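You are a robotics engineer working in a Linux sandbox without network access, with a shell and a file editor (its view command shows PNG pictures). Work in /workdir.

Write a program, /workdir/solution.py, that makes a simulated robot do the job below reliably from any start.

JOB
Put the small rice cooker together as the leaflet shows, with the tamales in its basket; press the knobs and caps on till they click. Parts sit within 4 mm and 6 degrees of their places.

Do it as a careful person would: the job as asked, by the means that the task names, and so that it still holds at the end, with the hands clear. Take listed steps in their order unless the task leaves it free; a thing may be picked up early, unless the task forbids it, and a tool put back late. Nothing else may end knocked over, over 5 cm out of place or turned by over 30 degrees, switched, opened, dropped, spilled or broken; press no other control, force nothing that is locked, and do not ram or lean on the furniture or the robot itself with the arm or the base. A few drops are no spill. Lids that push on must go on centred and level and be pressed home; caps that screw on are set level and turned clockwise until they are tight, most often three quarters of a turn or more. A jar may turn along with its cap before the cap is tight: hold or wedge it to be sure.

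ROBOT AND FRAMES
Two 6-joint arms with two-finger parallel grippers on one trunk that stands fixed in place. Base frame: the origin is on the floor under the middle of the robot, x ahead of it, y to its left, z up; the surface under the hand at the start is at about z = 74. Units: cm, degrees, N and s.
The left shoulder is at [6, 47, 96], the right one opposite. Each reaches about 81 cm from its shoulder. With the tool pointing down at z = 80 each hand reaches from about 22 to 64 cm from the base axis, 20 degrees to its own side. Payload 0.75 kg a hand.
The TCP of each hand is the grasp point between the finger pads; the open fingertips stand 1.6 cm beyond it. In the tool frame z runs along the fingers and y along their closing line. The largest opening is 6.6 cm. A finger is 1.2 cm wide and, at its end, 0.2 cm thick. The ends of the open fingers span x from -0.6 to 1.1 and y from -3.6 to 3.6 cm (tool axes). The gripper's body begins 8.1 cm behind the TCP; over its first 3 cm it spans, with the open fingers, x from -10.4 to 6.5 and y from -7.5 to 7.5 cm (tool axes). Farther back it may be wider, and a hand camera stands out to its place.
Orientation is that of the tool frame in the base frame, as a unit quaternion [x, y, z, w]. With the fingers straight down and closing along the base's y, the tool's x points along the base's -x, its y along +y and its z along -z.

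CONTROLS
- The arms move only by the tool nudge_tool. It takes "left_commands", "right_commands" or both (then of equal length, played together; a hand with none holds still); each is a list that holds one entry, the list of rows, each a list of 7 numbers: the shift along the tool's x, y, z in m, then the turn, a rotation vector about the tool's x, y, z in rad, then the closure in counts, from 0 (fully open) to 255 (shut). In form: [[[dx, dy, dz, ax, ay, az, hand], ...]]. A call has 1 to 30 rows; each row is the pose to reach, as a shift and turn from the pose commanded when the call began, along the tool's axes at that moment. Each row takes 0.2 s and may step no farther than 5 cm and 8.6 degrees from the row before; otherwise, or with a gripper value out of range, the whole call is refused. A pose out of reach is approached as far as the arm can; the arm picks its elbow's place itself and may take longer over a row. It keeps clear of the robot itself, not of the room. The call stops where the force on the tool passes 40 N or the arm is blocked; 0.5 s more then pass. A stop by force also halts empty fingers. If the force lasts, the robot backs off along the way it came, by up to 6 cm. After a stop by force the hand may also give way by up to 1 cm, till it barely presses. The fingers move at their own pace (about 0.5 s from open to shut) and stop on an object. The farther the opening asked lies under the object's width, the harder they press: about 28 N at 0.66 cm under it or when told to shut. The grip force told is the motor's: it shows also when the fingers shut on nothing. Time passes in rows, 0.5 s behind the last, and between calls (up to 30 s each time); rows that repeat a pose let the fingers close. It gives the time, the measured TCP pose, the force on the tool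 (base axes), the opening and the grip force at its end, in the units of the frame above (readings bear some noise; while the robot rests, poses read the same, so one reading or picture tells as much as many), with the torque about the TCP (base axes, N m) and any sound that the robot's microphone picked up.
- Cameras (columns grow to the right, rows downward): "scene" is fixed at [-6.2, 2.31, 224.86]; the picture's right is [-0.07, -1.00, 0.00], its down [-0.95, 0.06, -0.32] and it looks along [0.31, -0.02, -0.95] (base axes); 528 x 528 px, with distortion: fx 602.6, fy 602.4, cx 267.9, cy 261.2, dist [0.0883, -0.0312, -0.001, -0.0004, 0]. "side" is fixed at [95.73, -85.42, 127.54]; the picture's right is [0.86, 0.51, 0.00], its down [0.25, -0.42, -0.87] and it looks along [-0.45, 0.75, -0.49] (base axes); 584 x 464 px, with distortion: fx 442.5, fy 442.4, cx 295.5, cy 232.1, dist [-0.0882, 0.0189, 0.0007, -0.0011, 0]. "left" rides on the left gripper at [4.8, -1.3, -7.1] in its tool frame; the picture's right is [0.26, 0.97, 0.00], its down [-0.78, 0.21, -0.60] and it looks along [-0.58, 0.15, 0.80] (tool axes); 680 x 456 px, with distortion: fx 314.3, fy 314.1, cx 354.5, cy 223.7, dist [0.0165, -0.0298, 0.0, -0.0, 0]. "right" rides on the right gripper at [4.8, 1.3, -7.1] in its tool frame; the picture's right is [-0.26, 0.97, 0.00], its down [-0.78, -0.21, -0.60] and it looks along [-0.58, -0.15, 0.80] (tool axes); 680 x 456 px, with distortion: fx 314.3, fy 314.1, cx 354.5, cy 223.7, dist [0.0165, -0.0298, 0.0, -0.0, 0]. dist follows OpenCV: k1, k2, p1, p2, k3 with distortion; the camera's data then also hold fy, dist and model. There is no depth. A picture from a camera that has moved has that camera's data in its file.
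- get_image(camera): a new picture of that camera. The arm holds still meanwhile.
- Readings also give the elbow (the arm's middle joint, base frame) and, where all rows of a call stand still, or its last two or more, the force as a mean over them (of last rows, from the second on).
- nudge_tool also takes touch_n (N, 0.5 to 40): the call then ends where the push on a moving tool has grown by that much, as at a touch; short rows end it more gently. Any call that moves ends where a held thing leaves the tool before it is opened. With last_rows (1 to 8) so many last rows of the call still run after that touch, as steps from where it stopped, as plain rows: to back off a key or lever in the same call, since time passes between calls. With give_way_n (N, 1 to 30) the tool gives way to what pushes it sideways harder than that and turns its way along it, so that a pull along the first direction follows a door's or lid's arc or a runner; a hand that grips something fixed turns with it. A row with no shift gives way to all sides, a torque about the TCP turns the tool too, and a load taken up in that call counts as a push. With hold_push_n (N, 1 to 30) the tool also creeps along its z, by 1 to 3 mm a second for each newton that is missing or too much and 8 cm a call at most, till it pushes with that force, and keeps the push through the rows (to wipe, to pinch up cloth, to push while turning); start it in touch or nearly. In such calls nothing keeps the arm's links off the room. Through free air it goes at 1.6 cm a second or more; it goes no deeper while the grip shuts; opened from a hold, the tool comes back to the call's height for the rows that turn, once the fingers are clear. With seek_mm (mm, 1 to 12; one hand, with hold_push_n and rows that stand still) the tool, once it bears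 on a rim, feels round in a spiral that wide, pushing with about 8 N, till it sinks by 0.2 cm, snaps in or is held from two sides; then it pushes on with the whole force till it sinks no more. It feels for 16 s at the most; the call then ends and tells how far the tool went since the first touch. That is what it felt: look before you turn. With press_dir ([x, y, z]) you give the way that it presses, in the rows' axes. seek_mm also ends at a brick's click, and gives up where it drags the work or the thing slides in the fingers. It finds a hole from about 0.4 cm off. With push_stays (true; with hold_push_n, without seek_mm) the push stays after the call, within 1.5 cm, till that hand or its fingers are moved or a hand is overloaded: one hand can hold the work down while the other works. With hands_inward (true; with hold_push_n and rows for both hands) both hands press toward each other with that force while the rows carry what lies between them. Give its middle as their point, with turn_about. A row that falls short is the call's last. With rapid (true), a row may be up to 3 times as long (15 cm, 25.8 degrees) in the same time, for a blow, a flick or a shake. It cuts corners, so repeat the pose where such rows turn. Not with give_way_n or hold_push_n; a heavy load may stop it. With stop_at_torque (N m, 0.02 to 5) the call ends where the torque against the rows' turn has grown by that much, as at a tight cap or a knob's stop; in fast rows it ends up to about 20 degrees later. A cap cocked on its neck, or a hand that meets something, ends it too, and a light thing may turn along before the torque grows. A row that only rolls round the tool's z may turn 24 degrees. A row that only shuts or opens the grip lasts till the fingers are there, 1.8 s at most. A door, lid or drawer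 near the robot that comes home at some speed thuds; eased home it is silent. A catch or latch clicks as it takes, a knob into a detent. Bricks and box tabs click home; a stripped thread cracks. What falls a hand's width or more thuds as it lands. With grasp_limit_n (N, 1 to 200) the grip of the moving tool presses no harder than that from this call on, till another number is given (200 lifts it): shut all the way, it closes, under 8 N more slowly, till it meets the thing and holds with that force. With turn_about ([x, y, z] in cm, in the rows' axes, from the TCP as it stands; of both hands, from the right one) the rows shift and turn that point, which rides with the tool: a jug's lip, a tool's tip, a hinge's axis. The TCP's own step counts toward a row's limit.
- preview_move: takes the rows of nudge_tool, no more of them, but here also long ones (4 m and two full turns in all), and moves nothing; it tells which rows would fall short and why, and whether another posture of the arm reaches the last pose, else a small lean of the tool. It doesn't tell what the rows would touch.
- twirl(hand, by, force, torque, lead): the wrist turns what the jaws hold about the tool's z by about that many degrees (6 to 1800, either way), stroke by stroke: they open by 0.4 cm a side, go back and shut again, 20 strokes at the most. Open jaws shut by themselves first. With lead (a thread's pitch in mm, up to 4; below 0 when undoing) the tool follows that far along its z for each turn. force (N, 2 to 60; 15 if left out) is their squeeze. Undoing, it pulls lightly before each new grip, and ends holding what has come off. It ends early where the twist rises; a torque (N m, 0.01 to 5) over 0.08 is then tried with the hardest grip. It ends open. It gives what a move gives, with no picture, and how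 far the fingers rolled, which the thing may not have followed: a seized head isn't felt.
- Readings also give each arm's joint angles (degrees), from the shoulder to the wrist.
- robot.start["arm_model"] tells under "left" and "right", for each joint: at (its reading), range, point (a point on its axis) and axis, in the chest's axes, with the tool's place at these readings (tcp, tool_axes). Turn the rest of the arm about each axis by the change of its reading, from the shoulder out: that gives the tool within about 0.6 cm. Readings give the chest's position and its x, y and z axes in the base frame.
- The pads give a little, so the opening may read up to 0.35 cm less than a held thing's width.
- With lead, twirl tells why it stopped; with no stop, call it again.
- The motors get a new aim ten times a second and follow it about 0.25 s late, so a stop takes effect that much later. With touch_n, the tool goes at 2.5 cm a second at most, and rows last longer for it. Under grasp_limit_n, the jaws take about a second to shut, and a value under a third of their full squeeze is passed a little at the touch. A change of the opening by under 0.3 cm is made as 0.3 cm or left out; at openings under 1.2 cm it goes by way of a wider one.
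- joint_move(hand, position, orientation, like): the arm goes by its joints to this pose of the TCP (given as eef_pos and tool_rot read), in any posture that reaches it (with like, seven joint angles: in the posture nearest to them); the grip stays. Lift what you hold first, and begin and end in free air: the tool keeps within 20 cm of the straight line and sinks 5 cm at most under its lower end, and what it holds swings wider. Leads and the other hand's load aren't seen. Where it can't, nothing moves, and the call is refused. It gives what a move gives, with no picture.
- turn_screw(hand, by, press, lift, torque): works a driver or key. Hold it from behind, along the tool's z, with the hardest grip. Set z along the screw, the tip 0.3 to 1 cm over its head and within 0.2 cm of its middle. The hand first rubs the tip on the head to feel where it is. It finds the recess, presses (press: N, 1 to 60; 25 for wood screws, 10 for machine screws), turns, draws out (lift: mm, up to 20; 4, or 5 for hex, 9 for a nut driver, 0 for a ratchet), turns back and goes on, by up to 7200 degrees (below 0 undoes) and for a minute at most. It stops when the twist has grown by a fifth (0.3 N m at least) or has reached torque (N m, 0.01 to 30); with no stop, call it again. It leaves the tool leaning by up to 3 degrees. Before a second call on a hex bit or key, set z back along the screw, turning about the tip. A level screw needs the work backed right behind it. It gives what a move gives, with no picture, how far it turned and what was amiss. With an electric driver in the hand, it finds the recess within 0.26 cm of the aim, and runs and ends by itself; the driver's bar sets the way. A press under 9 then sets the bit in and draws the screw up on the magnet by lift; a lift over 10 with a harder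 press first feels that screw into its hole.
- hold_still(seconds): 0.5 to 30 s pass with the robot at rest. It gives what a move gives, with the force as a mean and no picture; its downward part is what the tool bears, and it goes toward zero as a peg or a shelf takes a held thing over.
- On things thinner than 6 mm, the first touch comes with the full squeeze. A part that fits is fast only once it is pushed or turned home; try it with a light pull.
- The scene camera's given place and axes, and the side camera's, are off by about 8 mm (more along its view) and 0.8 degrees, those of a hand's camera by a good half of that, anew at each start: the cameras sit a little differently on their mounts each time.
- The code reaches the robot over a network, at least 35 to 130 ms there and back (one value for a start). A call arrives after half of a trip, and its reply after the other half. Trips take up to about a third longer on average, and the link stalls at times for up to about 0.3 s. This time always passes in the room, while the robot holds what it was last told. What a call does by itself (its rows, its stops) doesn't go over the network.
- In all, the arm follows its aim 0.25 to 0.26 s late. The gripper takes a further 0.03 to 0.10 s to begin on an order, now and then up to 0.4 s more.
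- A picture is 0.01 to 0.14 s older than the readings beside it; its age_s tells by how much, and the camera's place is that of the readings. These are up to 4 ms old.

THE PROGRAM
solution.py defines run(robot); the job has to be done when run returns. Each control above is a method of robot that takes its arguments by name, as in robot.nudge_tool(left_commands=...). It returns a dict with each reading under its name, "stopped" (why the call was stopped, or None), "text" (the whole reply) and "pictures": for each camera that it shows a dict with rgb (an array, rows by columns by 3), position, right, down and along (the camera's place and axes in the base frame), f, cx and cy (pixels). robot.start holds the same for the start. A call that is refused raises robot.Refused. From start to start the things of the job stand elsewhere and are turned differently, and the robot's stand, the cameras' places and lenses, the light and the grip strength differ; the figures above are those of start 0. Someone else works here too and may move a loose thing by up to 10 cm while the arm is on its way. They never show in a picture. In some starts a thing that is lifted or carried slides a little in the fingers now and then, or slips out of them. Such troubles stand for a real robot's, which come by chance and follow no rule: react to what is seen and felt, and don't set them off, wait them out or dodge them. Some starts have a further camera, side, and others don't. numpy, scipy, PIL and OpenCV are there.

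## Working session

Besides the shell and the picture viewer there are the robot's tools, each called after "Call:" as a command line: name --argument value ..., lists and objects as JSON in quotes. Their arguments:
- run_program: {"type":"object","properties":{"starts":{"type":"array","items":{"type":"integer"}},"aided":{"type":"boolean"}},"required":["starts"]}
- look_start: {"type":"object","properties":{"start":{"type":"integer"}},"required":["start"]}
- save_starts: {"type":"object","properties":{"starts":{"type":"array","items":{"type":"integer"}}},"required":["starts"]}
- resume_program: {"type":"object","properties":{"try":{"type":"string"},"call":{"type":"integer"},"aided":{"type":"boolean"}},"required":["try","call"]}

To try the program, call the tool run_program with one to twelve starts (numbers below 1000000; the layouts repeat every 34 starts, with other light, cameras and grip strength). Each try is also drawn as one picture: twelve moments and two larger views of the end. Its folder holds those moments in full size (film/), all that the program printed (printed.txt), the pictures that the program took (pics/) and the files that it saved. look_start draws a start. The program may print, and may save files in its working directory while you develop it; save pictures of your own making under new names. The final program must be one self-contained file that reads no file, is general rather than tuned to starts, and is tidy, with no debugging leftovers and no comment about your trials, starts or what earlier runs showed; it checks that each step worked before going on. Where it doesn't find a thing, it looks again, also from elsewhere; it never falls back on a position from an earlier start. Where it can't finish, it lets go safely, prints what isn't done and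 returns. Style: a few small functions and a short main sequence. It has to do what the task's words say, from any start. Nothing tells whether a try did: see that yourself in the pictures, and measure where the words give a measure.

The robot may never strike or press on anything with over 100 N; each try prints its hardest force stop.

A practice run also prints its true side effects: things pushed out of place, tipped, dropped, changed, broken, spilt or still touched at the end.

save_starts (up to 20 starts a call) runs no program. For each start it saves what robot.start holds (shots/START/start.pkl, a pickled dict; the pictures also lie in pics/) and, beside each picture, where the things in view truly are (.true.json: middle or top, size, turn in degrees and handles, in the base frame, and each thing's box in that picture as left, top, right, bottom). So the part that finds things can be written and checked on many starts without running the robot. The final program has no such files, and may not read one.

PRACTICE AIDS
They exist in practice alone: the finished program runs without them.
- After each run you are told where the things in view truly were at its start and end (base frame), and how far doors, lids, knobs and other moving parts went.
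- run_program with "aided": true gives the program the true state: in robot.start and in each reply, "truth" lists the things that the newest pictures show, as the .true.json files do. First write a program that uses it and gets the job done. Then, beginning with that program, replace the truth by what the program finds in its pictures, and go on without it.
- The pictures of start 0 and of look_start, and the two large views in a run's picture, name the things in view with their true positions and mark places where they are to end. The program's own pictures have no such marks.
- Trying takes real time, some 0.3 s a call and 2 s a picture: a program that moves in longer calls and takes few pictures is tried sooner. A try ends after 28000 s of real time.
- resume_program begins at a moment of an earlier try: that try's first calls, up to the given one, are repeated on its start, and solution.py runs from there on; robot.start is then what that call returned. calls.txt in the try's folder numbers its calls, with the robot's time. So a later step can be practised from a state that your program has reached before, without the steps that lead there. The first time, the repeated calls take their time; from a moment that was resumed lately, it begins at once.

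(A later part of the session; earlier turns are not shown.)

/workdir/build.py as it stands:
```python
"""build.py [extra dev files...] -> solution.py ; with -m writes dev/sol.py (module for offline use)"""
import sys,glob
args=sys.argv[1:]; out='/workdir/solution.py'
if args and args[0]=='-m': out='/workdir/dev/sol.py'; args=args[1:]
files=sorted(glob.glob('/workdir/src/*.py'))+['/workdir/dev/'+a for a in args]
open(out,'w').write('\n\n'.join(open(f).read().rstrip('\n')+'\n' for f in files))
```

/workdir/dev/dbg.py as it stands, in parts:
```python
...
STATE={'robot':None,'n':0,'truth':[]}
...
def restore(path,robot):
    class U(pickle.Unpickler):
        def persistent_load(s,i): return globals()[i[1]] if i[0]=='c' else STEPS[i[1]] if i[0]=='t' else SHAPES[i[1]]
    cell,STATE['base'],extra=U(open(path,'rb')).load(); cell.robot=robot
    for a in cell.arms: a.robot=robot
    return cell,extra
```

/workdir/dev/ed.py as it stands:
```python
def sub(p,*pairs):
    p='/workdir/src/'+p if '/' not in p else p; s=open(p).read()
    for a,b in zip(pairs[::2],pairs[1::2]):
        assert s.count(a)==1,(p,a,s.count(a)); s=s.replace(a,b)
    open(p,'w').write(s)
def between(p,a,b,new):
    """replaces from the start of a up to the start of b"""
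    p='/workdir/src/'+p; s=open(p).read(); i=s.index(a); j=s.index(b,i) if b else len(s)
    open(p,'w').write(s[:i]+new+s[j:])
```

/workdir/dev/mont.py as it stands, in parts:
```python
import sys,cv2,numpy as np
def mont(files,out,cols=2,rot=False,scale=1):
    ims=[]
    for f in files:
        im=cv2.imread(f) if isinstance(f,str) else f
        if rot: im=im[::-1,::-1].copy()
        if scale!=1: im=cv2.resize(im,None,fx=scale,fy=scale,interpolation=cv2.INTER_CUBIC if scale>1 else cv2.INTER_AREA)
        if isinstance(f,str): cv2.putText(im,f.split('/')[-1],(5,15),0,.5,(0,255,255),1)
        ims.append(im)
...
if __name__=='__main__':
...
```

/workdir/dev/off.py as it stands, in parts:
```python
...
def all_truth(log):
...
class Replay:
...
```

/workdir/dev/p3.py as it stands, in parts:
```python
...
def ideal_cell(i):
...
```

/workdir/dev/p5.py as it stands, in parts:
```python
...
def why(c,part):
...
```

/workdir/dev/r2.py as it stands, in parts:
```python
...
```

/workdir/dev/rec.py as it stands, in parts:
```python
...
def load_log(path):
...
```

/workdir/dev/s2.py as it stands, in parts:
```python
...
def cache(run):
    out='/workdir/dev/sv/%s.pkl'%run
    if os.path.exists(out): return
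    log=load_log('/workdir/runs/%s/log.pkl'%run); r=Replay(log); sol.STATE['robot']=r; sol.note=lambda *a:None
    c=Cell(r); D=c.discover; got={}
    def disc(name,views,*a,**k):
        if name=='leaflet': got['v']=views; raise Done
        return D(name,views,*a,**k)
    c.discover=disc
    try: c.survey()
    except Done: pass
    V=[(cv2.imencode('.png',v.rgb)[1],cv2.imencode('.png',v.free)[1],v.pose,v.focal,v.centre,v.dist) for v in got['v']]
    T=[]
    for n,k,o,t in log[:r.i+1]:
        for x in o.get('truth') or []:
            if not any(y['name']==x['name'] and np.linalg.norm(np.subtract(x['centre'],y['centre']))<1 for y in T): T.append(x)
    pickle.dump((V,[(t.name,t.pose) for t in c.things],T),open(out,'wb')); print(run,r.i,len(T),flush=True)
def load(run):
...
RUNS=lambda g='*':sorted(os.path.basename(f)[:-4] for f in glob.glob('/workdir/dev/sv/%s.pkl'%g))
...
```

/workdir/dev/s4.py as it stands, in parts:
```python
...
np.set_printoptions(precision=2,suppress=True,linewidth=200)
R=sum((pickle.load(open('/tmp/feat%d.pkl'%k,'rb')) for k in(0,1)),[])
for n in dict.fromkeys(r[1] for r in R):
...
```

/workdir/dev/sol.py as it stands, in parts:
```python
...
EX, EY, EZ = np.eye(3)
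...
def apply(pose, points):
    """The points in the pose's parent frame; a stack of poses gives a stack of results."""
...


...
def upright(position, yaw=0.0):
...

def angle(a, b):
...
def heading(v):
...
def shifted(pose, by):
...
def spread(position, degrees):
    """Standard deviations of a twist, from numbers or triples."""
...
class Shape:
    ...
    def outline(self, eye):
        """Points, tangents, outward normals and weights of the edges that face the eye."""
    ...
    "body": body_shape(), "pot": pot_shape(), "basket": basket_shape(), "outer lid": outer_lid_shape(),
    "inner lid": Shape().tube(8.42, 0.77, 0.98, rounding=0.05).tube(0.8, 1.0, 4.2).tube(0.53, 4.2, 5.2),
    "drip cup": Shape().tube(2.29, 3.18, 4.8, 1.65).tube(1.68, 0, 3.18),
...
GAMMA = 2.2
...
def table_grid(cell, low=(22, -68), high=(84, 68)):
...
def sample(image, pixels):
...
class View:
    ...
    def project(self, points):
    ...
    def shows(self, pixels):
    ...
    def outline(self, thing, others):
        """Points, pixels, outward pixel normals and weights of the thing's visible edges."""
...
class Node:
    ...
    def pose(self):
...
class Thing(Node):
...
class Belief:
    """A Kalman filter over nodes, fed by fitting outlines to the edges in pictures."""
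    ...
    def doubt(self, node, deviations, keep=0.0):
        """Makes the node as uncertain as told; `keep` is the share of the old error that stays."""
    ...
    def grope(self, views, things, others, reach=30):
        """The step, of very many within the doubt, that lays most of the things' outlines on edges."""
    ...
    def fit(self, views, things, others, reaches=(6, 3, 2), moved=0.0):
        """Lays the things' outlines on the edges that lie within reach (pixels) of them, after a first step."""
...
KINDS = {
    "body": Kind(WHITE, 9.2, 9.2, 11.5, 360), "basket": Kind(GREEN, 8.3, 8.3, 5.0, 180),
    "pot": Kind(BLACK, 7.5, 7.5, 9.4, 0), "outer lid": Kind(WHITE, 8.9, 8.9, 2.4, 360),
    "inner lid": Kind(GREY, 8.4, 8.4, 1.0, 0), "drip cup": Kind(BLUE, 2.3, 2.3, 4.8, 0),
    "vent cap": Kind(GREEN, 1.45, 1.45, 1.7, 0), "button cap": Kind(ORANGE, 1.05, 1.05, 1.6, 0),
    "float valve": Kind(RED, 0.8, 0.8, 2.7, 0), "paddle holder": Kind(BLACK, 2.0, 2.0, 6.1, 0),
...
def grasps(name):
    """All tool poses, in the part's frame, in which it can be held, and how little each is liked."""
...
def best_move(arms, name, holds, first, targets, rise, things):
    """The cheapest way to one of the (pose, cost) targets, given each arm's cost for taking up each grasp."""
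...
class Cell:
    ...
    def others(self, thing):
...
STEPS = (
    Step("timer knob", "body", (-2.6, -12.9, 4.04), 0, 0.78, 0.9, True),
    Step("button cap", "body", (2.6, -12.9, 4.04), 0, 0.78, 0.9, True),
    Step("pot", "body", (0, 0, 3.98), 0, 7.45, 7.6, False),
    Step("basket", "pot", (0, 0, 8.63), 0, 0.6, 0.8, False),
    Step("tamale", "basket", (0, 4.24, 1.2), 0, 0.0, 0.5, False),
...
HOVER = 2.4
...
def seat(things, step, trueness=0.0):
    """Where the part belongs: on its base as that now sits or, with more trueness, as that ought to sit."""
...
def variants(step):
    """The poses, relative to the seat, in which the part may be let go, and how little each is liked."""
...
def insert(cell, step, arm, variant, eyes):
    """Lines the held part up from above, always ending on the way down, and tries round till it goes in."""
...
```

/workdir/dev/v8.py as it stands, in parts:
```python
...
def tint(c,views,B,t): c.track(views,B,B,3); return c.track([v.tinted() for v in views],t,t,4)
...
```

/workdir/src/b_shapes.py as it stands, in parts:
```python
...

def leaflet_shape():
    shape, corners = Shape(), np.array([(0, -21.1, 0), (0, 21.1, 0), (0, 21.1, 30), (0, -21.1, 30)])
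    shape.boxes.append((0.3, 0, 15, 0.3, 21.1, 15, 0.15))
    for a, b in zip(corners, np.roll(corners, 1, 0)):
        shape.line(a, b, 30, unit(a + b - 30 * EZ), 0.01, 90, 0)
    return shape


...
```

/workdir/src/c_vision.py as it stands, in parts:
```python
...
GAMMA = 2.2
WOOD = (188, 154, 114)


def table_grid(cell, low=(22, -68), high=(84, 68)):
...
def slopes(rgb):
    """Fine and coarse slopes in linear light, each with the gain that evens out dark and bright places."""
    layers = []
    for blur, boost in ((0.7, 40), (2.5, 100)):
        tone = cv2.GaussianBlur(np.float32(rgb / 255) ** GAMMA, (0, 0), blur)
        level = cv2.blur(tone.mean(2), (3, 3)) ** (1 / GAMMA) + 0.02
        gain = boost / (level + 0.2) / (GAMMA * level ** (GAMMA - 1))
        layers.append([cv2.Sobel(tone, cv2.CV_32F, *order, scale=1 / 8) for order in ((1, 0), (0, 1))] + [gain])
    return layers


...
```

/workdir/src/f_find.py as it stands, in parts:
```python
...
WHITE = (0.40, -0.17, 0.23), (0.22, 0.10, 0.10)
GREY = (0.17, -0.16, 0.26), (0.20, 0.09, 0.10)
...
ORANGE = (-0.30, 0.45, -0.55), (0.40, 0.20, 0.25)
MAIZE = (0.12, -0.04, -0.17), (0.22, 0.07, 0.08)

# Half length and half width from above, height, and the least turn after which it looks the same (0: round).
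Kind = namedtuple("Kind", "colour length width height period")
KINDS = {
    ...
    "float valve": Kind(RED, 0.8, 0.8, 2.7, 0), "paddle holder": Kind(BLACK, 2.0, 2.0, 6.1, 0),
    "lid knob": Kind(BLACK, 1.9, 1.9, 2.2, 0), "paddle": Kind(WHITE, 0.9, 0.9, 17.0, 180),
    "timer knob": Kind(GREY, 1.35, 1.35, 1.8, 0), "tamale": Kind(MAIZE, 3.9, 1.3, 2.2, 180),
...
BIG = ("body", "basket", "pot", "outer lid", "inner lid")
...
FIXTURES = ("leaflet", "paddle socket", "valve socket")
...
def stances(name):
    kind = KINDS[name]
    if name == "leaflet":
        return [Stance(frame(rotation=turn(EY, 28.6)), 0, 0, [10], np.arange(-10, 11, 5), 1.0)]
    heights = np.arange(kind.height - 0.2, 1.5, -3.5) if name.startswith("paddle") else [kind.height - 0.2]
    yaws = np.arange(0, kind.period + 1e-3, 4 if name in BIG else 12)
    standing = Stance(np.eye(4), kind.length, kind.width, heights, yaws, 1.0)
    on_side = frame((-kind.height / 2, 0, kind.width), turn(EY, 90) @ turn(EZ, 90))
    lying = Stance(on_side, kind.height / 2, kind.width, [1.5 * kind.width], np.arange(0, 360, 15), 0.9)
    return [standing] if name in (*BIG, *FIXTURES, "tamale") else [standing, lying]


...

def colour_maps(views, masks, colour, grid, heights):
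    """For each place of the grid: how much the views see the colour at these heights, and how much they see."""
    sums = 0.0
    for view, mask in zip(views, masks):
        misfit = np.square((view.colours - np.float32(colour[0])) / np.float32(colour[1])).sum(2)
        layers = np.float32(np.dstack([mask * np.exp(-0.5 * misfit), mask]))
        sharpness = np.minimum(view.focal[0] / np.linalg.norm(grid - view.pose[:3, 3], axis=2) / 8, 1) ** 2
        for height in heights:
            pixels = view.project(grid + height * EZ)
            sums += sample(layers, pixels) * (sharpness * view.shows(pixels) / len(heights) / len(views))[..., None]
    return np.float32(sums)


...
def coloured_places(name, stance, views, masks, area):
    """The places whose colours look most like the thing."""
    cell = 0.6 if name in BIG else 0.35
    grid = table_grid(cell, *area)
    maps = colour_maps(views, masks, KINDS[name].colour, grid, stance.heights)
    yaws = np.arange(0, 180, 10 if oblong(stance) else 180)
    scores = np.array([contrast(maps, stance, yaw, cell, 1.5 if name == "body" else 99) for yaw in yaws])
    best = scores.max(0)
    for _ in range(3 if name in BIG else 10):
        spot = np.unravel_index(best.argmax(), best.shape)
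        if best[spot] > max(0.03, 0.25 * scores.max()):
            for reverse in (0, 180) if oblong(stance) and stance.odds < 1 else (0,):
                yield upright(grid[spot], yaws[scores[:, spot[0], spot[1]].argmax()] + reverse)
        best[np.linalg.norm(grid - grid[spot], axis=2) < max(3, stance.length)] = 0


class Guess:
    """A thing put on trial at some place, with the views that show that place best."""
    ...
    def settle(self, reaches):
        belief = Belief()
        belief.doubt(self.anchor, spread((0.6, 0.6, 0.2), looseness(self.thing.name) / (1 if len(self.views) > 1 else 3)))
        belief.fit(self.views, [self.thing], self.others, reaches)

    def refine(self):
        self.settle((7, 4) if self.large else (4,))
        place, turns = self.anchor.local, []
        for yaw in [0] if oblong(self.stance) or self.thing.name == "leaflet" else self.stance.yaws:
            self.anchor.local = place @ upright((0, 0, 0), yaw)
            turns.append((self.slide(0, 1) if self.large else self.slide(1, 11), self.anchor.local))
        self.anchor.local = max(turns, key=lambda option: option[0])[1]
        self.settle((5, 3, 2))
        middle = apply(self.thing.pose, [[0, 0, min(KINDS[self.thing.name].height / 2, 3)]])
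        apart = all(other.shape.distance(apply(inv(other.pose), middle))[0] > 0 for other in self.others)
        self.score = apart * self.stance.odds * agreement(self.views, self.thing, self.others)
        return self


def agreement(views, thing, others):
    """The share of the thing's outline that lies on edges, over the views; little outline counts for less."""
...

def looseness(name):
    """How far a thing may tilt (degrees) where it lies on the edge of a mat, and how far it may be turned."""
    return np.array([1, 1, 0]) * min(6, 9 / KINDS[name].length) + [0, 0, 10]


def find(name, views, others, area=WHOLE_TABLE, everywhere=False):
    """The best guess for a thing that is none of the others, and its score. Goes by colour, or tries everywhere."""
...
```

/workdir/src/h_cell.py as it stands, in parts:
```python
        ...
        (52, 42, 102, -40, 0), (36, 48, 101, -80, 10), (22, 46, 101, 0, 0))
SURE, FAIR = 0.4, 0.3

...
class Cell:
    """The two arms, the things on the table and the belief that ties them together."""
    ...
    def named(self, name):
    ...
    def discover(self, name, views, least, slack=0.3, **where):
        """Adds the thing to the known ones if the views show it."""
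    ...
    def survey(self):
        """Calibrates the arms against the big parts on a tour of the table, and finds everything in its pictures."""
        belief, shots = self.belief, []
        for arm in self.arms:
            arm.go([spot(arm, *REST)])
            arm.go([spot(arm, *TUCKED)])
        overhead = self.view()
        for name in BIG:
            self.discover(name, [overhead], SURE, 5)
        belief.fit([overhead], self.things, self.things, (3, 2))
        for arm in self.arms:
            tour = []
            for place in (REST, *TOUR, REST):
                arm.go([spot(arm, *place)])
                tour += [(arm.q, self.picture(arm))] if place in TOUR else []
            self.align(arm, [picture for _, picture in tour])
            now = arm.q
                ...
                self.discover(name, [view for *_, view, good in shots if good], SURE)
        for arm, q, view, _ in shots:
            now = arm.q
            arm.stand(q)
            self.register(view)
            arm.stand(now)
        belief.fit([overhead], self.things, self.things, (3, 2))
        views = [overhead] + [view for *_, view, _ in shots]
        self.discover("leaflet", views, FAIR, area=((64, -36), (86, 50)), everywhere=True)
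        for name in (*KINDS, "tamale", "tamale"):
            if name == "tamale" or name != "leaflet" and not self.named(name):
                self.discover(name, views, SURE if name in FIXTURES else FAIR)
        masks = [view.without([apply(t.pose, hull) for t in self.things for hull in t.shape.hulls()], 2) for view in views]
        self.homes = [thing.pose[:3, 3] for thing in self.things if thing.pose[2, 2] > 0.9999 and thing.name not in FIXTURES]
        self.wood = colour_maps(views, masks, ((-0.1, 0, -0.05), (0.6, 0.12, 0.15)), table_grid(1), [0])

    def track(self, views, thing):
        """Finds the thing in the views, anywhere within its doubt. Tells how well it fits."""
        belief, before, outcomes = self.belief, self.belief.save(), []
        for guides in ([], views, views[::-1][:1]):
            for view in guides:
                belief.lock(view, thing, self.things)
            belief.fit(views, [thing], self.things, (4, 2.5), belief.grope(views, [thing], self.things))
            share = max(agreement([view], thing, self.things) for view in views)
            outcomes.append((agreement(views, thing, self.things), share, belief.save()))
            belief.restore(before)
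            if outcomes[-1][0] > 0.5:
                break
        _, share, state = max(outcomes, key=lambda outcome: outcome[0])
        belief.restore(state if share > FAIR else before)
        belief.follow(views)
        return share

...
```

```bash
cd /workdir/dev; python - <<'E'
from s2 import *
R=sum((pickle.load(open('/tmp/feat%d.pkl'%k,'rb')) for k in(0,1)),[])
for r in sorted((r for r in R if r[2]==99 and r[4]>.33 and r[5]>.15),key=lambda r:r[1]):
    T=pickle.load(open('/workdir/dev/sv/%s.pkl'%r[0],'rb'))[2]; x=min(T,key=lambda x:np.linalg.norm(np.subtract(x['centre'],r[10:13])))
    print(r[0],r[1],np.array(r[3:10]),np.array(r[10:13]).round(1),x['name'],np.subtract(r[10:13],x['centre']).round(1))
print([np.array(r[2:8]) for r in R if r[1]=='inner lid' and r[2]<99][:22:3], [(r[0],r[2]) for r in R if 2.2<r[2]<99 and r[1]!='inner lid'])
E
```

```text
012_start0 inner lid [ 0.34  0.34  0.73  0.32  0.36 90.    1.  ] [78.1  9.5 74.5] small inner pot [ 22.7 -12.5  -4.6]
012_start18 inner lid [ 0.48  0.48  0.52  0.14  0.46 91.    1.  ] [83.2 17.9 74.4] small inner pot [ 27.8 -14.1  -4.7]
012_start8 inner lid [ 0.49  0.49  0.71  0.2   0.54 72.    1.  ] [79.9  8.6 74.5] small inner pot [ 23.2 -18.4  -4.6]
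013_start19 inner lid [ 0.57  0.45  0.58  0.35  0.55 81.    1.  ] [80.7  8.4 74.4] small inner pot [ 25.9 -15.2  -4.7]
012_start1 inner lid [ 0.4   0.4   0.74  0.18  0.37 56.    1.  ] [80.4 17.7 74.5] small inner pot [25.  -4.3 -4.6]
013_start18 inner lid [ 0.44  0.44  0.52  0.11  0.47 90.    1.  ] [83.  18.  74.5] small inner pot [ 27.6 -14.   -4.6]
013_start21 inner lid [ 0.53  0.53  0.77  0.03  0.44 31.    1.  ] [76.1 31.2 74.5] small inner pot [20.2  9.  -4.6]
013_start29 inner lid [  0.41   0.43   0.7    0.23   0.41 105.     1.  ] [77.8  9.1 74.6] small inner pot [ 24.  -10.1  -4.5]
013_start33 inner lid [ 0.34  0.34  0.61  0.22  0.41 99.    1.  ] [77.7 17.  74.6] small inner pot [21.  -8.4 -4.5]
014_start53 inner lid [ 0.52  0.52  0.68  0.18  0.5  74.    1.  ] [80.5  8.9 74.4] small inner pot [ 25.7 -14.7  -4.7]
013_start5 lid knob [ 0.38  0.38  0.29  0.14  0.46 69.    1.  ] [61.7 14.9 75.2] small inner pot [ 5.1 -6.  -3.9]
012_start5 lid knob [ 0.35  0.35  0.28  0.15  0.46 69.    1.  ] [61.8 14.9 75.2] small inner pot [ 5.2 -6.  -3.9]
012_start9 lid knob [  0.32   0.35   0.25   0.04   0.5  103.    -0.01] [58.8 16.3 76.1] small inner pot [ 4.4 -7.4 -3. ]
012_start1 outer lid [ 0.36  0.39  0.72  0.07  0.33 33.    1.  ] [81.1 24.3 75.4] small inner pot [25.7  2.3 -3.7]
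013_start18 outer lid [  0.33   0.34   0.42   0.04   0.43 191.     1.  ] [82.1 18.6 75.3] small inner pot [ 26.7 -13.4  -3.8]
013_start21 outer lid [  0.35   0.36   0.53   0.08   0.44 178.     1.  ] [76.4 14.2 75.4] small inner pot [20.5 -8.  -3.7]
013_start33 outer lid [  0.33   0.36   0.43   0.05   0.39 184.     1.  ] [76.6 18.5 75.3] small inner pot [19.9 -6.9 -3.8]
012_start1 paddle [ 0.42  0.42  0.64  0.09  0.51 98.    0.99] [82.8  7.  82.7] small inner pot [ 27.4 -15.    3.6]
013_start21 paddle [  0.39   0.39   0.57   0.12   0.52 113.     1.  ] [80.2  6.4 82.6] small inner pot [ 24.3 -15.8   3.5]
013_start33 paddle [ 0.34  0.34  0.58  0.2   0.38 83.    1.  ] [80.6 10.9 82.7] small inner pot [ 23.9 -14.5   3.6]
012_start18 timer knob [ 0.6   0.67  0.28  0.    0.67 15.    0.03] [81.3 11.1 75.5] small inner pot [ 25.9 -20.9  -3.6]
012_start8 timer knob [ 0.38  0.36  0.66  0.21  0.36 62.    1.  ] [74.5  1.  75. ] small cooker body [26.5  2.3 -4.7]
013_start11 timer knob [ 0.38  0.55  0.5   0.12  0.53 48.   -0.01] [78.8  1.5 75.4] small cooker body [30.3  1.6 -4.3]
013_start19 timer knob [ 0.34  0.34  0.52  0.27  0.41 91.    1.  ] [75.   0.6 75.1] small cooker body [27.3  1.3 -4.6]
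013_start30 timer knob [ 0.4   0.43  0.58  0.12  0.58 68.   -0.01] [76.8  1.3 75.6] float valve [ 18.1 -10.3   0.3]
013_start5 timer knob [ 0.28  0.33  0.57  0.35  0.5  82.   -0.01] [72.4  5.  75.7] paddle holder [ 6.1 17.1 -1.3]
014_start52 timer knob [ 0.47  0.47  0.68  0.27  0.41 43.    1.  ] [74.9 25.2 74.9] small inner pot [19.5 -6.8 -4.2]
012_start1 timer knob [ 0.45  0.45  0.62  0.25  0.37 38.    1.  ] [74.4 11.5 75. ] small inner pot [ 19.  -10.5  -4.1]
012_start5 timer knob [ 0.26  0.33  0.6   0.21  0.41 68.    0.99] [71.5  5.6 75. ] paddle holder [ 5.2 17.7 -2. ]
013_start18 timer knob [ 0.44  0.49  0.42  0.04  0.5  67.    0.03] [78.8 10.1 75.6] small cooker body [31.4  2.  -4.1]
013_start21 timer knob [ 0.42  0.42  0.57  0.32  0.44 63.    1.  ] [71.  11.  75.1] small inner pot [ 15.1 -11.2  -4. ]
013_start33 timer knob [ 0.39  0.4   0.56  0.29  0.37 59.    1.  ] [71.3 15.2 75. ] small inner pot [ 14.6 -10.2  -4.1]
014_start53 timer knob [  0.31   0.34   0.17   0.17   0.48 160.    -0.05] [ 69.8 -67.   75.2] vent cap [ 16.1 -13.2   0.4]
[array([2.08, 0.  , 0.47, 0.58, 0.35, 0.55]), array([2.  , 0.  , 0.51, 0.51, 0.27, 0.55]), array([2.06, 0.  , 0.45, 0.52, 0.27, 0.53]), array([2.08, 0.  , 0.55, 0.46, 0.19, 0.62]), array([1.99, 0.  , 0.53, 0.48, 0.25, 0.56]), array([2.01, 0.  , 0.52, 0.57, 0.27, 0.52]), array([2.06, 0.  , 0.54, 0.5 , 0.26, 0.56])] []
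```

```bash
cd /workdir/dev; cat > s5.py <<'E'
"""colour statistics just inside the true outlines"""
from s2 import *
S={}
for run in RUNS()[::1]:
    views,things,T=load(run); body=[t for t in things if t.name=='body'][0]
    off=body.pose[:3,3]-[t for t in T if t.name=='body'][0].pose[:3,3]
    for t in T: t.local=shifted(t.local,off)
    for t in T:
        if t.tilt>3: continue
        mid=t.pose[:3,3]+EZ; vs=sorted((v for v in views if v.shows(v.project(mid))),key=lambda v:np.linalg.norm(v.pose[:3,3]-mid)/v.focal[0])[:5]
        b=Belief(); b.doubt(t,spread((.5,.5,.15),.3)); b.fit(vs,[t],T,(4,2.5),b.grope(vs,[t],T)); A=[]
        for v in vs:
            pts,px,n,w=v.outline(t,T); k=w==1
            d=np.maximum(0.5*v.focal[0]/np.linalg.norm(pts[k]-v.pose[:3,3],axis=1),2.5)[:,None]
            if k.sum()>3: A.append(sample(v.colours,px[k]-d*n[k]))
        if A: S.setdefault(t.name,[]).append(np.vstack(A))
pickle.dump(S,open('/tmp/col.pkl','wb'))
for n,L in S.items():
    A=np.vstack(L); lo,m,hi=np.percentile(A,[16,50,84],0); col=KINDS[n].colour
    f=lambda c:np.array([np.exp(-.5*np.square((a-c[0])/c[1]).sum(1)).mean() for a in L])
    print(n.ljust(14),m,(hi-lo)/2,'model',*np.array(col),'score',np.percentile(f(col),[0,50]),'new',np.percentile(f((m,(hi-lo)*.75)),[0,50]))
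E
time OMP_NUM_THREADS=1 python s5.py
```

```text
body           [ 0.33 -0.15  0.22] [0.37 0.05 0.07] model [ 0.4  -0.17  0.23] [0.22 0.1  0.1 ] score [0.46 0.54] new [0.48 0.64]
pot            [-1.05 -0.09  0.2 ] [0.34 0.07 0.11] model [-1.15 -0.13  0.28] [0.4  0.15 0.2 ] score [0.52 0.57] new [0.54 0.6 ]
basket         [-0.6  -0.63 -0.32] [0.27 0.09 0.12] model [-0.45 -0.6  -0.32] [0.45 0.18 0.18] score [0.52 0.6 ] new [0.48 0.58]
tamale         [ 0.04 -0.01 -0.16] [0.33 0.06 0.08] model [ 0.12 -0.04 -0.17] [0.22 0.07 0.08] score [0.24 0.4 ] new [0.4  0.63]
inner lid      [ 0.2  -0.14  0.24] [0.21 0.04 0.06] model [ 0.17 -0.16  0.26] [0.2  0.09 0.1 ] score [0.46 0.52] new [0.52 0.59]
outer lid      [ 0.31 -0.13  0.21] [0.59 0.04 0.04] model [ 0.4  -0.17  0.23] [0.22 0.1  0.1 ] score [0.46 0.52] new [0.5  0.61]
float valve    [-0.64  0.81  0.07] [0.32 0.45 0.12] model [-0.6   0.85  0.  ] [0.45 0.35 0.25] score [0.4  0.55] new [0.49 0.63]
drip cup       [-0.21 -0.51  0.6 ] [0.47 0.13 0.12] model [-0.2  -0.5   0.62] [0.45 0.17 0.2 ] score [0.42 0.56] new [0.49 0.63]
paddle holder  [-0.98 -0.11  0.24] [0.37 0.08 0.11] model [-1.15 -0.13  0.28] [0.4  0.15 0.2 ] score [0.34 0.5 ] new [0.48 0.6 ]
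paddle         [ 0.17 -0.12  0.2 ] [0.22 0.05 0.1 ] model [ 0.4  -0.17  0.23] [0.22 0.1  0.1 ] score [0.2  0.42] new [0.47 0.57]
lid knob       [-1.09 -0.08  0.19] [0.33 0.06 0.09] model [-1.15 -0.13  0.28] [0.4  0.15 0.2 ] score [0.47 0.56] new [0.53 0.6 ]
vent cap       [-0.39 -0.55 -0.29] [0.34 0.08 0.09] model [-0.45 -0.6  -0.32] [0.45 0.18 0.18] score [0.53 0.68] new [0.47 0.61]
timer knob     [ 0.05 -0.16  0.28] [0.42 0.04 0.06] model [ 0.17 -0.16  0.26] [0.2  0.09 0.1 ] score [0.34 0.49] new [0.53 0.68]
button cap     [-0.4   0.44 -0.53] [0.41 0.11 0.21] model [-0.3   0.45 -0.55] [0.4  0.2  0.25] score [0.3  0.46] new [0.44 0.6 ]
real	1m41.153s
user	1m34.776s
sys	0m6.310s
```

```bash
cd /workdir; python - <<'E'
import sys; sys.path.insert(0,'dev')
from ed import *
sub('b_shapes.py','shape.boxes.append((0.3, 0, 15, 0.3, 21.1, 15, 0.15))','shape.boxes.append((7, 0, 15, 7, 22.3, 15, 0.15))',
'def leaflet_shape():\n','def leaflet_shape():\n    """The sheet, with the room that its stand takes behind it."""\n')
sub('f_find.py','MAIZE = (0.12, -0.04, -0.17), (0.22, 0.07, 0.08)','MAIZE = (0.08, -0.02, -0.17), (0.32, 0.07, 0.08)','"paddle": Kind(WHITE,','"paddle": Kind(GREY,',
'''        self.score = apart * self.stance.odds * agreement(self.views, self.thing, self.others)
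''','''        seen = self.views, self.thing, self.others
        self.score = apart * self.stance.odds * agreement(*seen) - max(0.25 - tint(*seen), 0)
''','''def looseness(name):''','''def tint(views, thing, others):
    """How much of the thing's colour lies just inside its outline."""
    inside = []
    for view in views:
        points, pixels, normals, weight = view.outline(thing, others)
        depth = np.maximum(0.4 * view.focal[0] / np.linalg.norm(points - view.pose[:3, 3], axis=1), 2.5)
        if np.any(weight == 1):
            inside.extend(likeness(sample(view.colours, (pixels - depth[:, None] * normals)[weight == 1]), thing.name))
    return np.mean(inside) if inside else 0.0


def looseness(name):''','min(6, 9 / KINDS[name].length)','min(6, 9 / KINDS[name].width)',
'''def colour_maps(''','''def likeness(colours, name):
    mean, deviation = np.float32(KINDS[name].colour if name in KINDS else BARE)
    return np.exp(-0.5 * np.square((colours - mean) / deviation).sum(-1))


def colour_maps(''','def colour_maps(views, masks, colour, grid, heights):','def colour_maps(views, masks, name, grid, heights):',
'''        misfit = np.square((view.colours - np.float32(colour[0])) / np.float32(colour[1])).sum(2)
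        layers = np.float32(np.dstack([mask * np.exp(-0.5 * misfit), mask]))
''','''        layers = np.float32(np.dstack([mask * likeness(view.colours, name), mask]))
''','colour_maps(views, masks, KINDS[name].colour, grid','colour_maps(views, masks, name, grid',
'''
# Half length''','''BARE = (-0.10, 0.00, -0.05), (0.60, 0.12, 0.15)

# Half length''','how much the views see the colour at these heights','how much the views see the thing\'s colour at these heights')
sub('h_cell.py','colour_maps(views, masks, ((-0.1, 0, -0.05), (0.6, 0.12, 0.15)), table_grid(1), [0])','colour_maps(views, masks, "table", table_grid(1), [0])',
'SURE, FAIR = 0.4, 0.3','SURE, FAIR, FAINT = 0.4, 0.3, 0.22',
'''        overhead = self.view()
''','''        overhead = self.view()
        self.discover("leaflet", [overhead], FAIR, 5, area=((64, -36), (86, 50)), everywhere=True)
''','''        self.discover("leaflet", views, FAIR, area=((64, -36), (86, 50)), everywhere=True)
''','','''name != "leaflet" and not self.named(name):
                self.discover(name, views, SURE if name in FIXTURES else FAIR)''','''name != "leaflet" and not self.named(name):
                self.discover(name, views, FAIR if name in FIXTURES else FAINT)''','belief.restore(state if share > FAIR else before)','belief.restore(state if share > FAINT else before)')
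E
python build.py -m rec.py dbg.py; cat > dev/s6.py <<'E'
"""replays whole surveys and prints what is off: s6.py runs"""
from r2 import *
import os
for run in sys.argv[1:]:
    log=load_log('/workdir/runs/%s/log.pkl'%run); r=Replay(log); sol.STATE['robot']=r; N=[]; sol.note=lambda *a:N.append(a)
    c=Cell(r); t0=time.time(); c.survey(); T=all_truth(log[:r.i+1]); off=c.named('body')[0].pose[:3,3]-[t for t in T if t.name=='body'][0].pose[:3,3]; bad=[]
    for x in T:
        if x.name in KINDS:
            m=[(np.linalg.norm(apply(t.pose,EZ*(KINDS[t.name].height/2 if t.name!='inner lid' else 2.6))-off-x.raw['centre']),t) for t in c.named(x.name)]
            e,t=min(m,key=lambda z:z[0],default=(99,None))
            if x.name!='body' and (e>.8 or abs(angle(t.pose[:3,2],EZ)-x.tilt)>4): bad.append('%s e%.1f T%s/%d'%(x.name,e,t and angle(t.pose[:3,2],EZ).round(),x.tilt))
    L=c.named('leaflet')
    print(run,'leaf',N[0][2],L and (L[0].pose[:3,3].round(1),heading(L[0].pose[:3,1]).round()),[(a[1],float(a[2])) for a in N if a[2]<.45],bad,'%.0fs'%(time.time()-t0),flush=True)
E
cd dev; export OMP_NUM_THREADS=1; R=$(ls ../runs | grep -E '^01[234]'); (python s6.py $(echo $R | cut -d' ' -f1-11) > /tmp/a.txt 2>&1 &  python s6.py $(echo $R | cut -d' ' -f12-) > /tmp/b.txt 2>&1; wait); cat /tmp/a.txt /tmp/b.txt | sed 's/np.float64//g; s/array//g'
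```

```text
012_start0 leaf 0.76 (([73.5, 23.6, 74.3]), (78.0)) [('tamale', 0.43)] ['tamale e0.4 T0.0/6', 'tamale e0.7 T9.0/3', 'outer lid e0.9 T2.0/2', 'timer knob e0.3 T5.0/0'] 18s
012_start1 leaf 0.51 (([72.5, 27. , 74.3]), (94.0)) [('tamale', 0.38)] ['tamale e0.3 T0.0/7', 'tamale e0.3 T5.0/0', 'tamale e0.2 T8.0/0', 'outer lid e0.9 T0.0/0'] 18s
012_start18 leaf 0.83 (([73.3, 29.8, 74.5]), (100.0)) [] [] 17s
012_start5 leaf 0.8 (([72.2, 25.3, 74.5]), (85.0)) [('valve socket', 0.23), ('tamale', 0.41)] ['tamale e0.4 T9.0/0', 'tamale e0.3 T5.0/0', 'outer lid e1.0 T0.0/0', 'button cap e1.0 T0.0/0'] 20s
012_start8 leaf 0.67 (([71.1, 20.5, 74.3]), (98.0)) [] ['outer lid e0.8 T0.0/0'] 18s
012_start9 leaf 0.63 (([70.5, 20.8, 74.2]), (93.0)) [('tamale', 0.28)] ['tamale e0.8 T7.0/0', 'tamale e0.2 T7.0/0', 'outer lid e0.9 T0.0/0'] 18s
013_start11 leaf 0.84 (([74.4, 21.4, 74.3]), (97.0)) [('valve socket', 0.16)] ['tamale e0.2 T7.0/0', 'outer lid e0.9 T0.0/0', 'button cap e0.5 T5.0/0'] 20s
013_start18 leaf 0.81 (([73.2, 29.9, 74.5]), (100.0)) [] ['tamale e0.3 T5.0/0', 'outer lid e0.8 T0.0/0'] 16s
013_start19 leaf 0.82 (([71.5, 20.2, 74.3]), (97.0)) [('float valve', 0.43), ('valve socket', 0.22), ('tamale', 0.32)] ['tamale e0.5 T5.0/20', 'tamale e0.2 T7.0/0', 'outer lid e0.9 T0.0/0'] 18s
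013_start21 leaf 0.63 (([68.8, 26.3, 74.6]), (95.0)) [] ['tamale e0.1 T7.0/0', 'button cap e0.1 T5.0/0'] 17s
013_start23 leaf 0.72 (([69.8, 20.5, 74.5]), (90.0)) [('vent cap', 0.43), ('tamale', 0.44)] ['tamale e0.1 T5.0/0', 'outer lid e0.9 T0.0/0'] 18s
013_start29 leaf 0.72 (([72.6, 23.1, 74.4]), (81.0)) [('inner lid', 0.43), ('valve socket', 0.26)] ['tamale e0.2 T6.0/0', 'tamale e0.1 T8.0/0'] 18s
013_start30 leaf 0.73 (([71.3, 20.9, 74.1]), (101.0)) [] ['tamale e0.4 T7.0/0', 'tamale e0.2 T7.0/0', 'outer lid e0.9 T0.0/0'] 19s
013_start33 leaf 0.6 (([69.6, 30.1, 74.2]), (94.0)) [('valve socket', 0.0), ('tamale', 0.29)] ['tamale e0.8 T7.0/0', 'tamale e0.2 T6.0/0', 'outer lid e0.9 T0.0/0', 'float valve e0.2 T6.0/0', 'button cap e0.4 T9.0/15'] 17s
013_start5 leaf 0.8 (([72.2, 25.3, 74.5]), (85.0)) [('valve socket', 0.22), ('tamale', 0.26)] ['tamale e1.0 T6.0/0', 'tamale e0.5 T7.0/0', 'tamale e0.3 T5.0/0', 'outer lid e1.0 T0.0/0', 'button cap e0.9 T0.0/0'] 17s
013_start9 leaf 0.63 (([70.5, 20.6, 74.2]), (93.0)) [('tamale', 0.26)] ['tamale e1.0 T0.0/0', 'tamale e0.1 T7.0/0', 'outer lid e0.9 T0.0/0', 'float valve e0.1 T9.0/0'] 18s
014_start39 leaf 0.66 (([72.4, 25.7, 74.4]), (85.0)) [('tamale', 0.27)] ['tamale e0.8 T7.0/0', 'outer lid e1.0 T0.0/0', 'button cap e0.9 T0.0/0'] 17s
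014_start43 leaf 0.69 (([70.4, 20.9, 74.2]), (93.0)) [('paddle', 0.43), ('tamale', 0.27)] ['tamale e0.9 T5.0/0', 'tamale e0.3 T5.0/0', 'tamale e0.2 T6.0/0', 'outer lid e0.9 T0.0/0'] 18s
014_start52 leaf 0.68 (([73.1, 29.6, 74.4]), (101.0)) [('tamale', 0.43)] ['tamale e0.4 T6.0/0', 'tamale e0.3 T7.0/0', 'outer lid e0.9 T0.0/0'] 17s
014_start53 leaf 0.82 (([71.3, 20.7, 74.3]), (97.0)) [('valve socket', 0.3)] ['tamale e0.3 T11.0/20', 'tamale e0.2 T6.0/0', 'outer lid e0.9 T0.0/0'] 16s
014_start55 leaf 0.81 (([69.1, 26.1, 74.2]), (95.0)) [('tamale', 0.44)] ['tamale e0.1 T5.0/0'] 16s
014_start57 leaf 0.71 (([70. , 20.6, 74.5]), (90.0)) [('tamale', 0.35)] ['tamale e0.1 T5.0/0', 'tamale e0.0 T7.0/0', 'outer lid e0.9 T0.0/0'] 18s
```

```bash
cd /workdir; python - <<'E'
import sys; sys.path.insert(0,'dev')
from ed import *
sub('f_find.py','min(6, 9 / KINDS[name].width)','min(6, 9 / KINDS[name].length)','np.arange(-10, 11, 5)','np.arange(-15, 16, 5)')
E
python build.py -m rec.py dbg.py; cat > dev/s7.py <<'E'
"""tamale finds under variants"""
from s2 import *
def slopes2(rgb):
    layers=[]
    for blur,boost in ((0.7,40),(2.5,100)):
        tone=cv2.GaussianBlur(np.float32(rgb/255)**GAMMA,(0,0),blur)
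        level=cv2.blur(tone.mean(2),(3,3))**(1/GAMMA)+0.02
        gain=boost/(level+0.2)/(GAMMA*level**(GAMMA-1))
        if W is not None:
            g=[cv2.Sobel(tone,cv2.CV_32F,*o,scale=1/8)@np.float32(W) for o in((1,0),(0,1))]
        else: g=[cv2.Sobel(tone,cv2.CV_32F,*o,scale=1/8) for o in((1,0),(0,1))]
        layers.append(g+[gain])
    return layers
sol.slopes=slopes2
mode=sys.argv[1]; W=None
if 'b' in mode: W=np.diag([.75,1,1.8])
if 'c' in mode:
    c=np.array([-.35,-.45,1.]); c=c/np.linalg.norm(c); w=np.array([1,.65,.35]); w/=np.linalg.norm(w); c-=w*(w@c); c/=np.linalg.norm(c); W=np.eye(3)+float(sys.argv[2])*np.outer(c,c)
if 'g' in mode:
    def settle(self,reaches):
        b=Belief(); b.doubt(self.anchor,spread((0.6,0.6,0.2),looseness(self.thing.name)/(1 if len(self.views)>1 else 3))+1e-3)
        b.fit(self.views,[self.thing],self.others,reaches,b.grope(self.views,[self.thing],self.others) if len(reaches)==3 else 0.)
    Guess.settle=settle
out=[]; F=[]; G=[]; t0=time.time()
for run in '012_start5 012_start9 013_start19 013_start33 013_start5 013_start9 014_start39 014_start43 014_start57 012_start1 014_start53 014_start52'.split():
    views,things,T=load(run); off=things[0].pose[:3,3]-[t for t in T if t.name=='body'][0].pose[:3,3]
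    for t in T: t.local=shifted(t.local,off)
    things+=[t for t in T if t.name not in(*BIG,'tamale')]
    for k in range(4):
        t,s=find('tamale',views,things)
        if not t: continue
        e=min(np.linalg.norm((t.pose[:2,3]-x.pose[:2,3])) for x in T if x.name=='tamale'); things.append(t)
        if k==2: out.append('%.2f/%.1f'%(s,e))
        if k<2: G.append((s,e))
        if k==3: F.append(s)
print(sys.argv[1:],*out,'good',np.mean(G,0),'false',np.sort(F)[-3:],'%.0fs'%(time.time()-t0))
E
cd dev; export OMP_NUM_THREADS=1; (python s7.py n; python s7.py g;  python s7.py b) > /tmp/a.txt 2>&1 & (python s7.py c 1; python s7.py c 2; python s7.py cg 2); wait; cat /tmp/a.txt
```

```text
['c', '1'] 0.46/0.3 0.35/0.4 0.40/0.1 0.50/0.1 0.41/0.4 0.48/0.0 0.39/0.3 0.48/0.1 0.38/0.3 0.44/0.2 0.49/0.3 0.47/0.1 good [0.62 0.17] false [0.19 0.19 0.24] 48s
['c', '2'] 0.50/0.3 0.52/0.2 0.45/0.1 0.54/0.1 0.45/0.4 0.51/0.0 0.43/0.3 0.51/0.2 0.52/0.2 0.53/0.1 0.51/0.2 0.52/0.1 good [0.65 0.17] false [0.16 0.19 0.19] 45s
['cg', '2'] 0.50/0.3 0.51/0.2 0.45/0.1 0.54/0.1 0.45/0.4 0.51/0.0 0.43/0.3 0.51/0.2 0.52/0.2 0.52/0.1 0.51/0.2 0.52/0.1 good [0.65 0.17] false [0.16 0.19 0.2 ] 54s
['n'] 0.43/0.3 0.34/0.4 0.37/0.1 0.28/0.5 0.37/0.4 0.27/0.9 0.36/0.3 0.27/0.7 0.34/0.3 0.38/0.2 0.47/0.3 0.44/0.1 good [0.58 0.17] false [0.18 0.18 0.24] 46s
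['g'] 0.43/0.3 0.47/0.2 0.38/0.1 0.46/0.1 0.37/0.4 0.46/0.0 0.36/0.3 0.43/0.2 0.41/0.2 0.37/0.2 0.47/0.3 0.44/0.1 good [0.58 0.17] false [0.18 0.19 0.24] 56s
['b'] 0.43/0.3 0.48/0.1 0.35/0.1 0.50/0.1 0.40/0.3 0.48/0.0 0.39/0.3 0.27/0.7 0.36/0.3 0.39/0.2 0.47/0.3 0.45/0.1 good [0.57 0.17] false [0.19 0.2  0.24] 45s
```

```bash
cd /workdir; python - <<'E'
import sys,numpy as np; sys.path.insert(0,'dev')
from ed import *
c=np.array([-.35,-.45,1.]); c=c/np.linalg.norm(c); w=np.array([1,.65,.35]); w/=np.linalg.norm(w); c-=w*(w@c); c/=np.linalg.norm(c); print(c)
sub('c_vision.py','WOOD = (188, 154, 114)\n','WOOD = (188, 154, 114)\nBLUER = np.float32([-0.15, -0.32, 0.94])\n',
'''    """Fine and coarse slopes in linear light, each with the gain that evens out dark and bright places."""''',
'''    """Fine and coarse slopes in linear light, yellow against blue stressed, with gains that even out dark and bright."""''',
'''        layers.append([cv2.Sobel''','''        tone += 2 * (tone @ BLUER)[..., None] * BLUER
        layers.append([cv2.Sobel''')
sub('f_find.py','''        belief.fit(self.views, [self.thing], self.others, reaches)
''','''        belief.fit(self.views, [self.thing], self.others, reaches)
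''')
sub('dev/s6.py',"(e>.8 or","(e>(1.2 if x.name=='outer lid' else .8) or","""print(run,'leaf',N[0][2],L and (L[0].pose[:3,3].round(1),heading(L[0].pose[:3,1]).round()),""","""print(run,'leaf',N[0][2],'mean %.3f'%np.mean([a[2] for a in N]),""")
E
python build.py -m rec.py dbg.py; cd dev;  export OMP_NUM_THREADS=1; R=$(ls ../runs | grep -E '^01[234]'); (python s6.py $(echo $R | cut -d' ' -f1-11) > /tmp/a.txt 2>&1 &  python s6.py $(echo $R | cut -d' ' -f12-) > /tmp/b.txt 2>&1; wait); cat /tmp/a.txt /tmp/b.txt | sed 's/np.float64//g; s/array//g'
```

```text
[-0.14260122 -0.29015687  0.94629482]
012_start0 leaf 0.78 mean 0.624 [('tamale', 0.44)] ['timer knob e0.3 T5.0/0'] 19s
012_start1 leaf 0.53 mean 0.629 [] [] 18s
012_start18 leaf 0.82 mean 0.651 [] [] 17s
012_start5 leaf 0.82 mean 0.618 [('valve socket', 0.23)] ['button cap e0.9 T0.0/0'] 17s
012_start8 leaf 0.69 mean 0.647 [] [] 17s
012_start9 leaf 0.64 mean 0.622 [('tamale', 0.25)] ['tamale e1.0 T0.0/0', 'float valve e0.2 T5.0/0'] 19s
013_start11 leaf 0.87 mean 0.636 [('valve socket', 0.17)] [] 20s
013_start18 leaf 0.82 mean 0.657 [] [] 17s
013_start19 leaf 0.84 mean 0.627 [] ['tamale e0.3 T3.0/20', 'float valve e0.2 T5.0/0'] 20s
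013_start21 leaf 0.64 mean 0.644 [] [] 18s
013_start23 leaf 0.75 mean 0.663 [] [] 18s
013_start29 leaf 0.75 mean 0.646 [] [] 17s
013_start30 leaf 0.72 mean 0.634 [] [] 16s
013_start33 leaf 0.61 mean 0.604 [('valve socket', 0.25)] ['float valve e0.2 T6.0/0', 'button cap e0.3 T10.0/15'] 17s
013_start5 leaf 0.82 mean 0.618 [('valve socket', 0.21), ('tamale', 0.44)] [] 17s
013_start9 leaf 0.64 mean 0.641 [] ['float valve e0.1 T9.0/0'] 18s
014_start39 leaf 0.68 mean 0.631 [('tamale', 0.43)] ['button cap e0.8 T0.0/0'] 17s
014_start43 leaf 0.72 mean 0.631 [] ['float valve e0.3 T5.0/0'] 18s
014_start52 leaf 0.76 mean 0.634 [] [] 17s
014_start53 leaf 0.84 mean 0.656 [] ['tamale e0.3 T2.0/20'] 17s
014_start55 leaf 0.82 mean 0.641 [] [] 19s
014_start57 leaf 0.68 mean 0.643 [] [] 18s
```

```bash
cd /workdir; python - <<'E'
import sys; sys.path.insert(0,'dev')
from ed import *
sub('f_find.py','''        belief.fit(self.views, [self.thing], self.others, reaches)
''','''        seen = self.views, [self.thing], self.others
        belief.fit(*seen, reaches, 0.0 if self.large else belief.grope(*seen))
''')
E
python build.py -m rec.py dbg.py; cat > dev/p6.py <<'E'
"""cost of placing each part for poses of the body"""
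from p3 import *
c=ideal_cell(0)
def costs(x,y,yaw):
    body=Thing('body',upright((x,y,74),yaw)); things=[body]; out=[]
    for s in STEPS:
        G,dis=grasps(s.name); G,dis=G[::3 if s.name!='tamale' else 1],dis[::3 if s.name!='tamale' else 1]
        V=variants(s); V=V if KINDS[s.name].period else V[:1]
        m=best_move(c.arms,s.name,G,[dis,dis],[(seat(things,s)@v,e) for v,e in V],s.clear+HOVER,things)
        out.append(m.cost); things.append(Thing(s.name,seat(things,s)))
    return np.array(out)
names=[s.name[:2]+s.name[-1] for s in STEPS]
def show(x,y,yaw):
    k=costs(x,y,yaw); print((x,y,yaw),'tam',k[4:7].round(1),' '.join('%s%.1f'%(n,v) for n,v in zip(names,k) if v>1.3 and n!='tae'),flush=True)
if sys.argv[1]=='a':
    for x in (40,44,48,52,56,59):
        for y in (0,8,16): show(x,y,-90)
else:
    for x in (45,50):
        for yaw in (-75,-60,-45,-20,0,30,60,90): show(x,0,yaw)
E
cd dev; export OMP_NUM_THREADS=1; python p6.py a > /tmp/a.txt 2>&1 & python p6.py b; wait; cat /tmp/a.txt
```

```text
(45, 0, -75) tam [1.8 1.3 2.1] 
(45, 0, -60) tam [1.4 1.3 2. ] 
(45, 0, -45) tam [1.3 1.4 2. ] 
(45, 0, -20) tam [1.3 1.3 2.1] 
(45, 0, 0) tam [1.3 1.3 2.2] 
(45, 0, 30) tam [1.5 1.3 2. ] parinf
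(45, 0, 60) tam [1.3 1.4 2. ] par1.9
(45, 0, 90) tam [1.3 1.9 2.1] tibinf bupinf
(50, 0, -75) tam [1.9 1.8 2.3] 
(50, 0, -60) tam [1.9 1.9 2.2] 
(50, 0, -45) tam [1.9 1.9 2.2] 
(50, 0, -20) tam [1.8 1.9 2.3] 
(50, 0, 0) tam [1.9 1.9 2.9] 
(50, 0, 30) tam [1.9 1.8 2.2] parinf
(50, 0, 60) tam [1.9 1.9 2.2] bupinf parinf
(50, 0, 90) tam [1.8 2.4 2.7] tibinf bupinf
(40, 0, -90) tam [1.4 1.1 2. ] 
(40, 8, -90) tam [1.1 1.  1.8] 
(40, 16, -90) tam [1.  1.  1.8] 
(44, 0, -90) tam [1.9 1.2 2.1] 
(44, 8, -90) tam [1.2 1.  1.9] 
(44, 16, -90) tam [1.  1.  1.8] 
(48, 0, -90) tam [1.9 1.4 2.4] 
(48, 8, -90) tam [1.6 1.  2. ] 
(48, 16, -90) tam [1.1 1.  1.8] 
(52, 0, -90) tam [3.  2.  3.2] 
(52, 8, -90) tam [1.9 1.2 2.2] 
(52, 16, -90) tam [1.4 1.  1.9] 
(56, 0, -90) tam [4.1 3.4 4.5] 
(56, 8, -90) tam [2.9 1.5 2.9] 
(56, 16, -90) tam [1.9 1.1 2.1] 
(59, 0, -90) tam [inf inf inf] 
(59, 8, -90) tam [3.7 2.2 3.8] 
(59, 16, -90) tam [2.8 1.3 2.6] 
```

```bash
cd /workdir/dev; cat > p7.py <<'E'
from p3 import *
from p5 import why
for i,n in ((20,'button cap'),(7,'float valve'),(28,'vent cap'),(14,'paddle'),(27,'paddle')):
    c=ideal_cell(i); p=c.named(n)[0]; print(i,getattr(p,'raw',None)); why(c,p)
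    print('   near',[(t.name,(t.pose[:3,3]-p.pose[:3,3]).round(1).tolist()) for t in c.others(p) if np.linalg.norm(t.pose[:3,3]-p.pose[:3,3])<19])
E
python p7.py 2>&1 | cut -c1-260; cd ..; python dev/mont.py 3 0 0.9 shots/20/pics/000_scene.png shots/7/pics/000_scene.png shots/28/pics/000_scene.png shots/14/pics/000_scene.png shots/27/pics/000_scene.png shots/4/pics/000_scene.png
```

```text
20 {'name': 'button cap', 'centre': [63.8, 10.0, 74.8], 'size': [2.1, 2.1, 1.6], 'yaw': 106.0, 'tilt': 0, 'foot_top_z': [74.0, 75.6]}
button cap [63.8 10.  74. ]
   left 132 best -0.48 pot az -54.0 tilt 30.0 direct 0
   right no IK
   near [('body', [-14.7, -11.9, 0.0]), ('pot', [-8.4, 12.0, 0.4]), ('leaflet', [3.3, 12.0, 0.0])]
7 {'name': 'float valve', 'centre': [62.6, 0.9, 75.3], 'size': [1.6, 1.6, 2.7], 'yaw': 132.0, 'tilt': 0, 'foot_top_z': [74.0, 76.7], 'box': [335, 211, 342, 222]}
float valve [62.6  0.9 74. ]
   left 39 best -1.94 body az -48.0 tilt 50.0 direct 0
   right 11 best -2.01 body az 52.0 tilt 55.0 direct 0
   near [('body', [-17.2, -1.6, 0.0]), ('vent cap', [-2.3, -7.0, 0.0])]
28 {'name': 'vent cap', 'centre': [67.3, -8.8, 74.8], 'size': [2.9, 2.9, 1.7], 'yaw': -33.0, 'tilt': 0, 'foot_top_z': [74.0, 75.7], 'box': [389, 256, 404, 270]}
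vent cap [67.3 -8.8 74. ]
   left no IK
   right 50 best -0.41 room az 57.0 tilt 60.0 direct 0
   near [('body', [-16.6, 6.4, 0.0])]
14 {'name': 'rice paddle', 'centre': [49.2, -57.0, 74.9], 'size': [5.2, 1.8, 17.0], 'yaw': -15.0, 'tilt': 90, 'foot_top_z': [73.5, 76.2], 'box': [378, 316, 410, 370]}
paddle [ 40.7 -57.   74.4]
   left no IK
   right 570 best 0.43 room az -56.0 tilt 0.0 direct 32
   near [('inner lid', [-2.4, 12.9, 0.0])]
27 {'name': 'rice paddle', 'centre': [58.3, -51.8, 74.9], 'size': [5.2, 1.8, 17.0], 'yaw': -19.0, 'tilt': 90, 'foot_top_z': [73.5, 76.2], 'box': [305, 326, 358, 400]}
paddle [ 49.8 -51.8  74.4]
   left no IK
   right 440 best 0.43 room az -56.0 tilt 0.0 direct 14
   near [('inner lid', [-2.4, 5.7, -0.1])]
```

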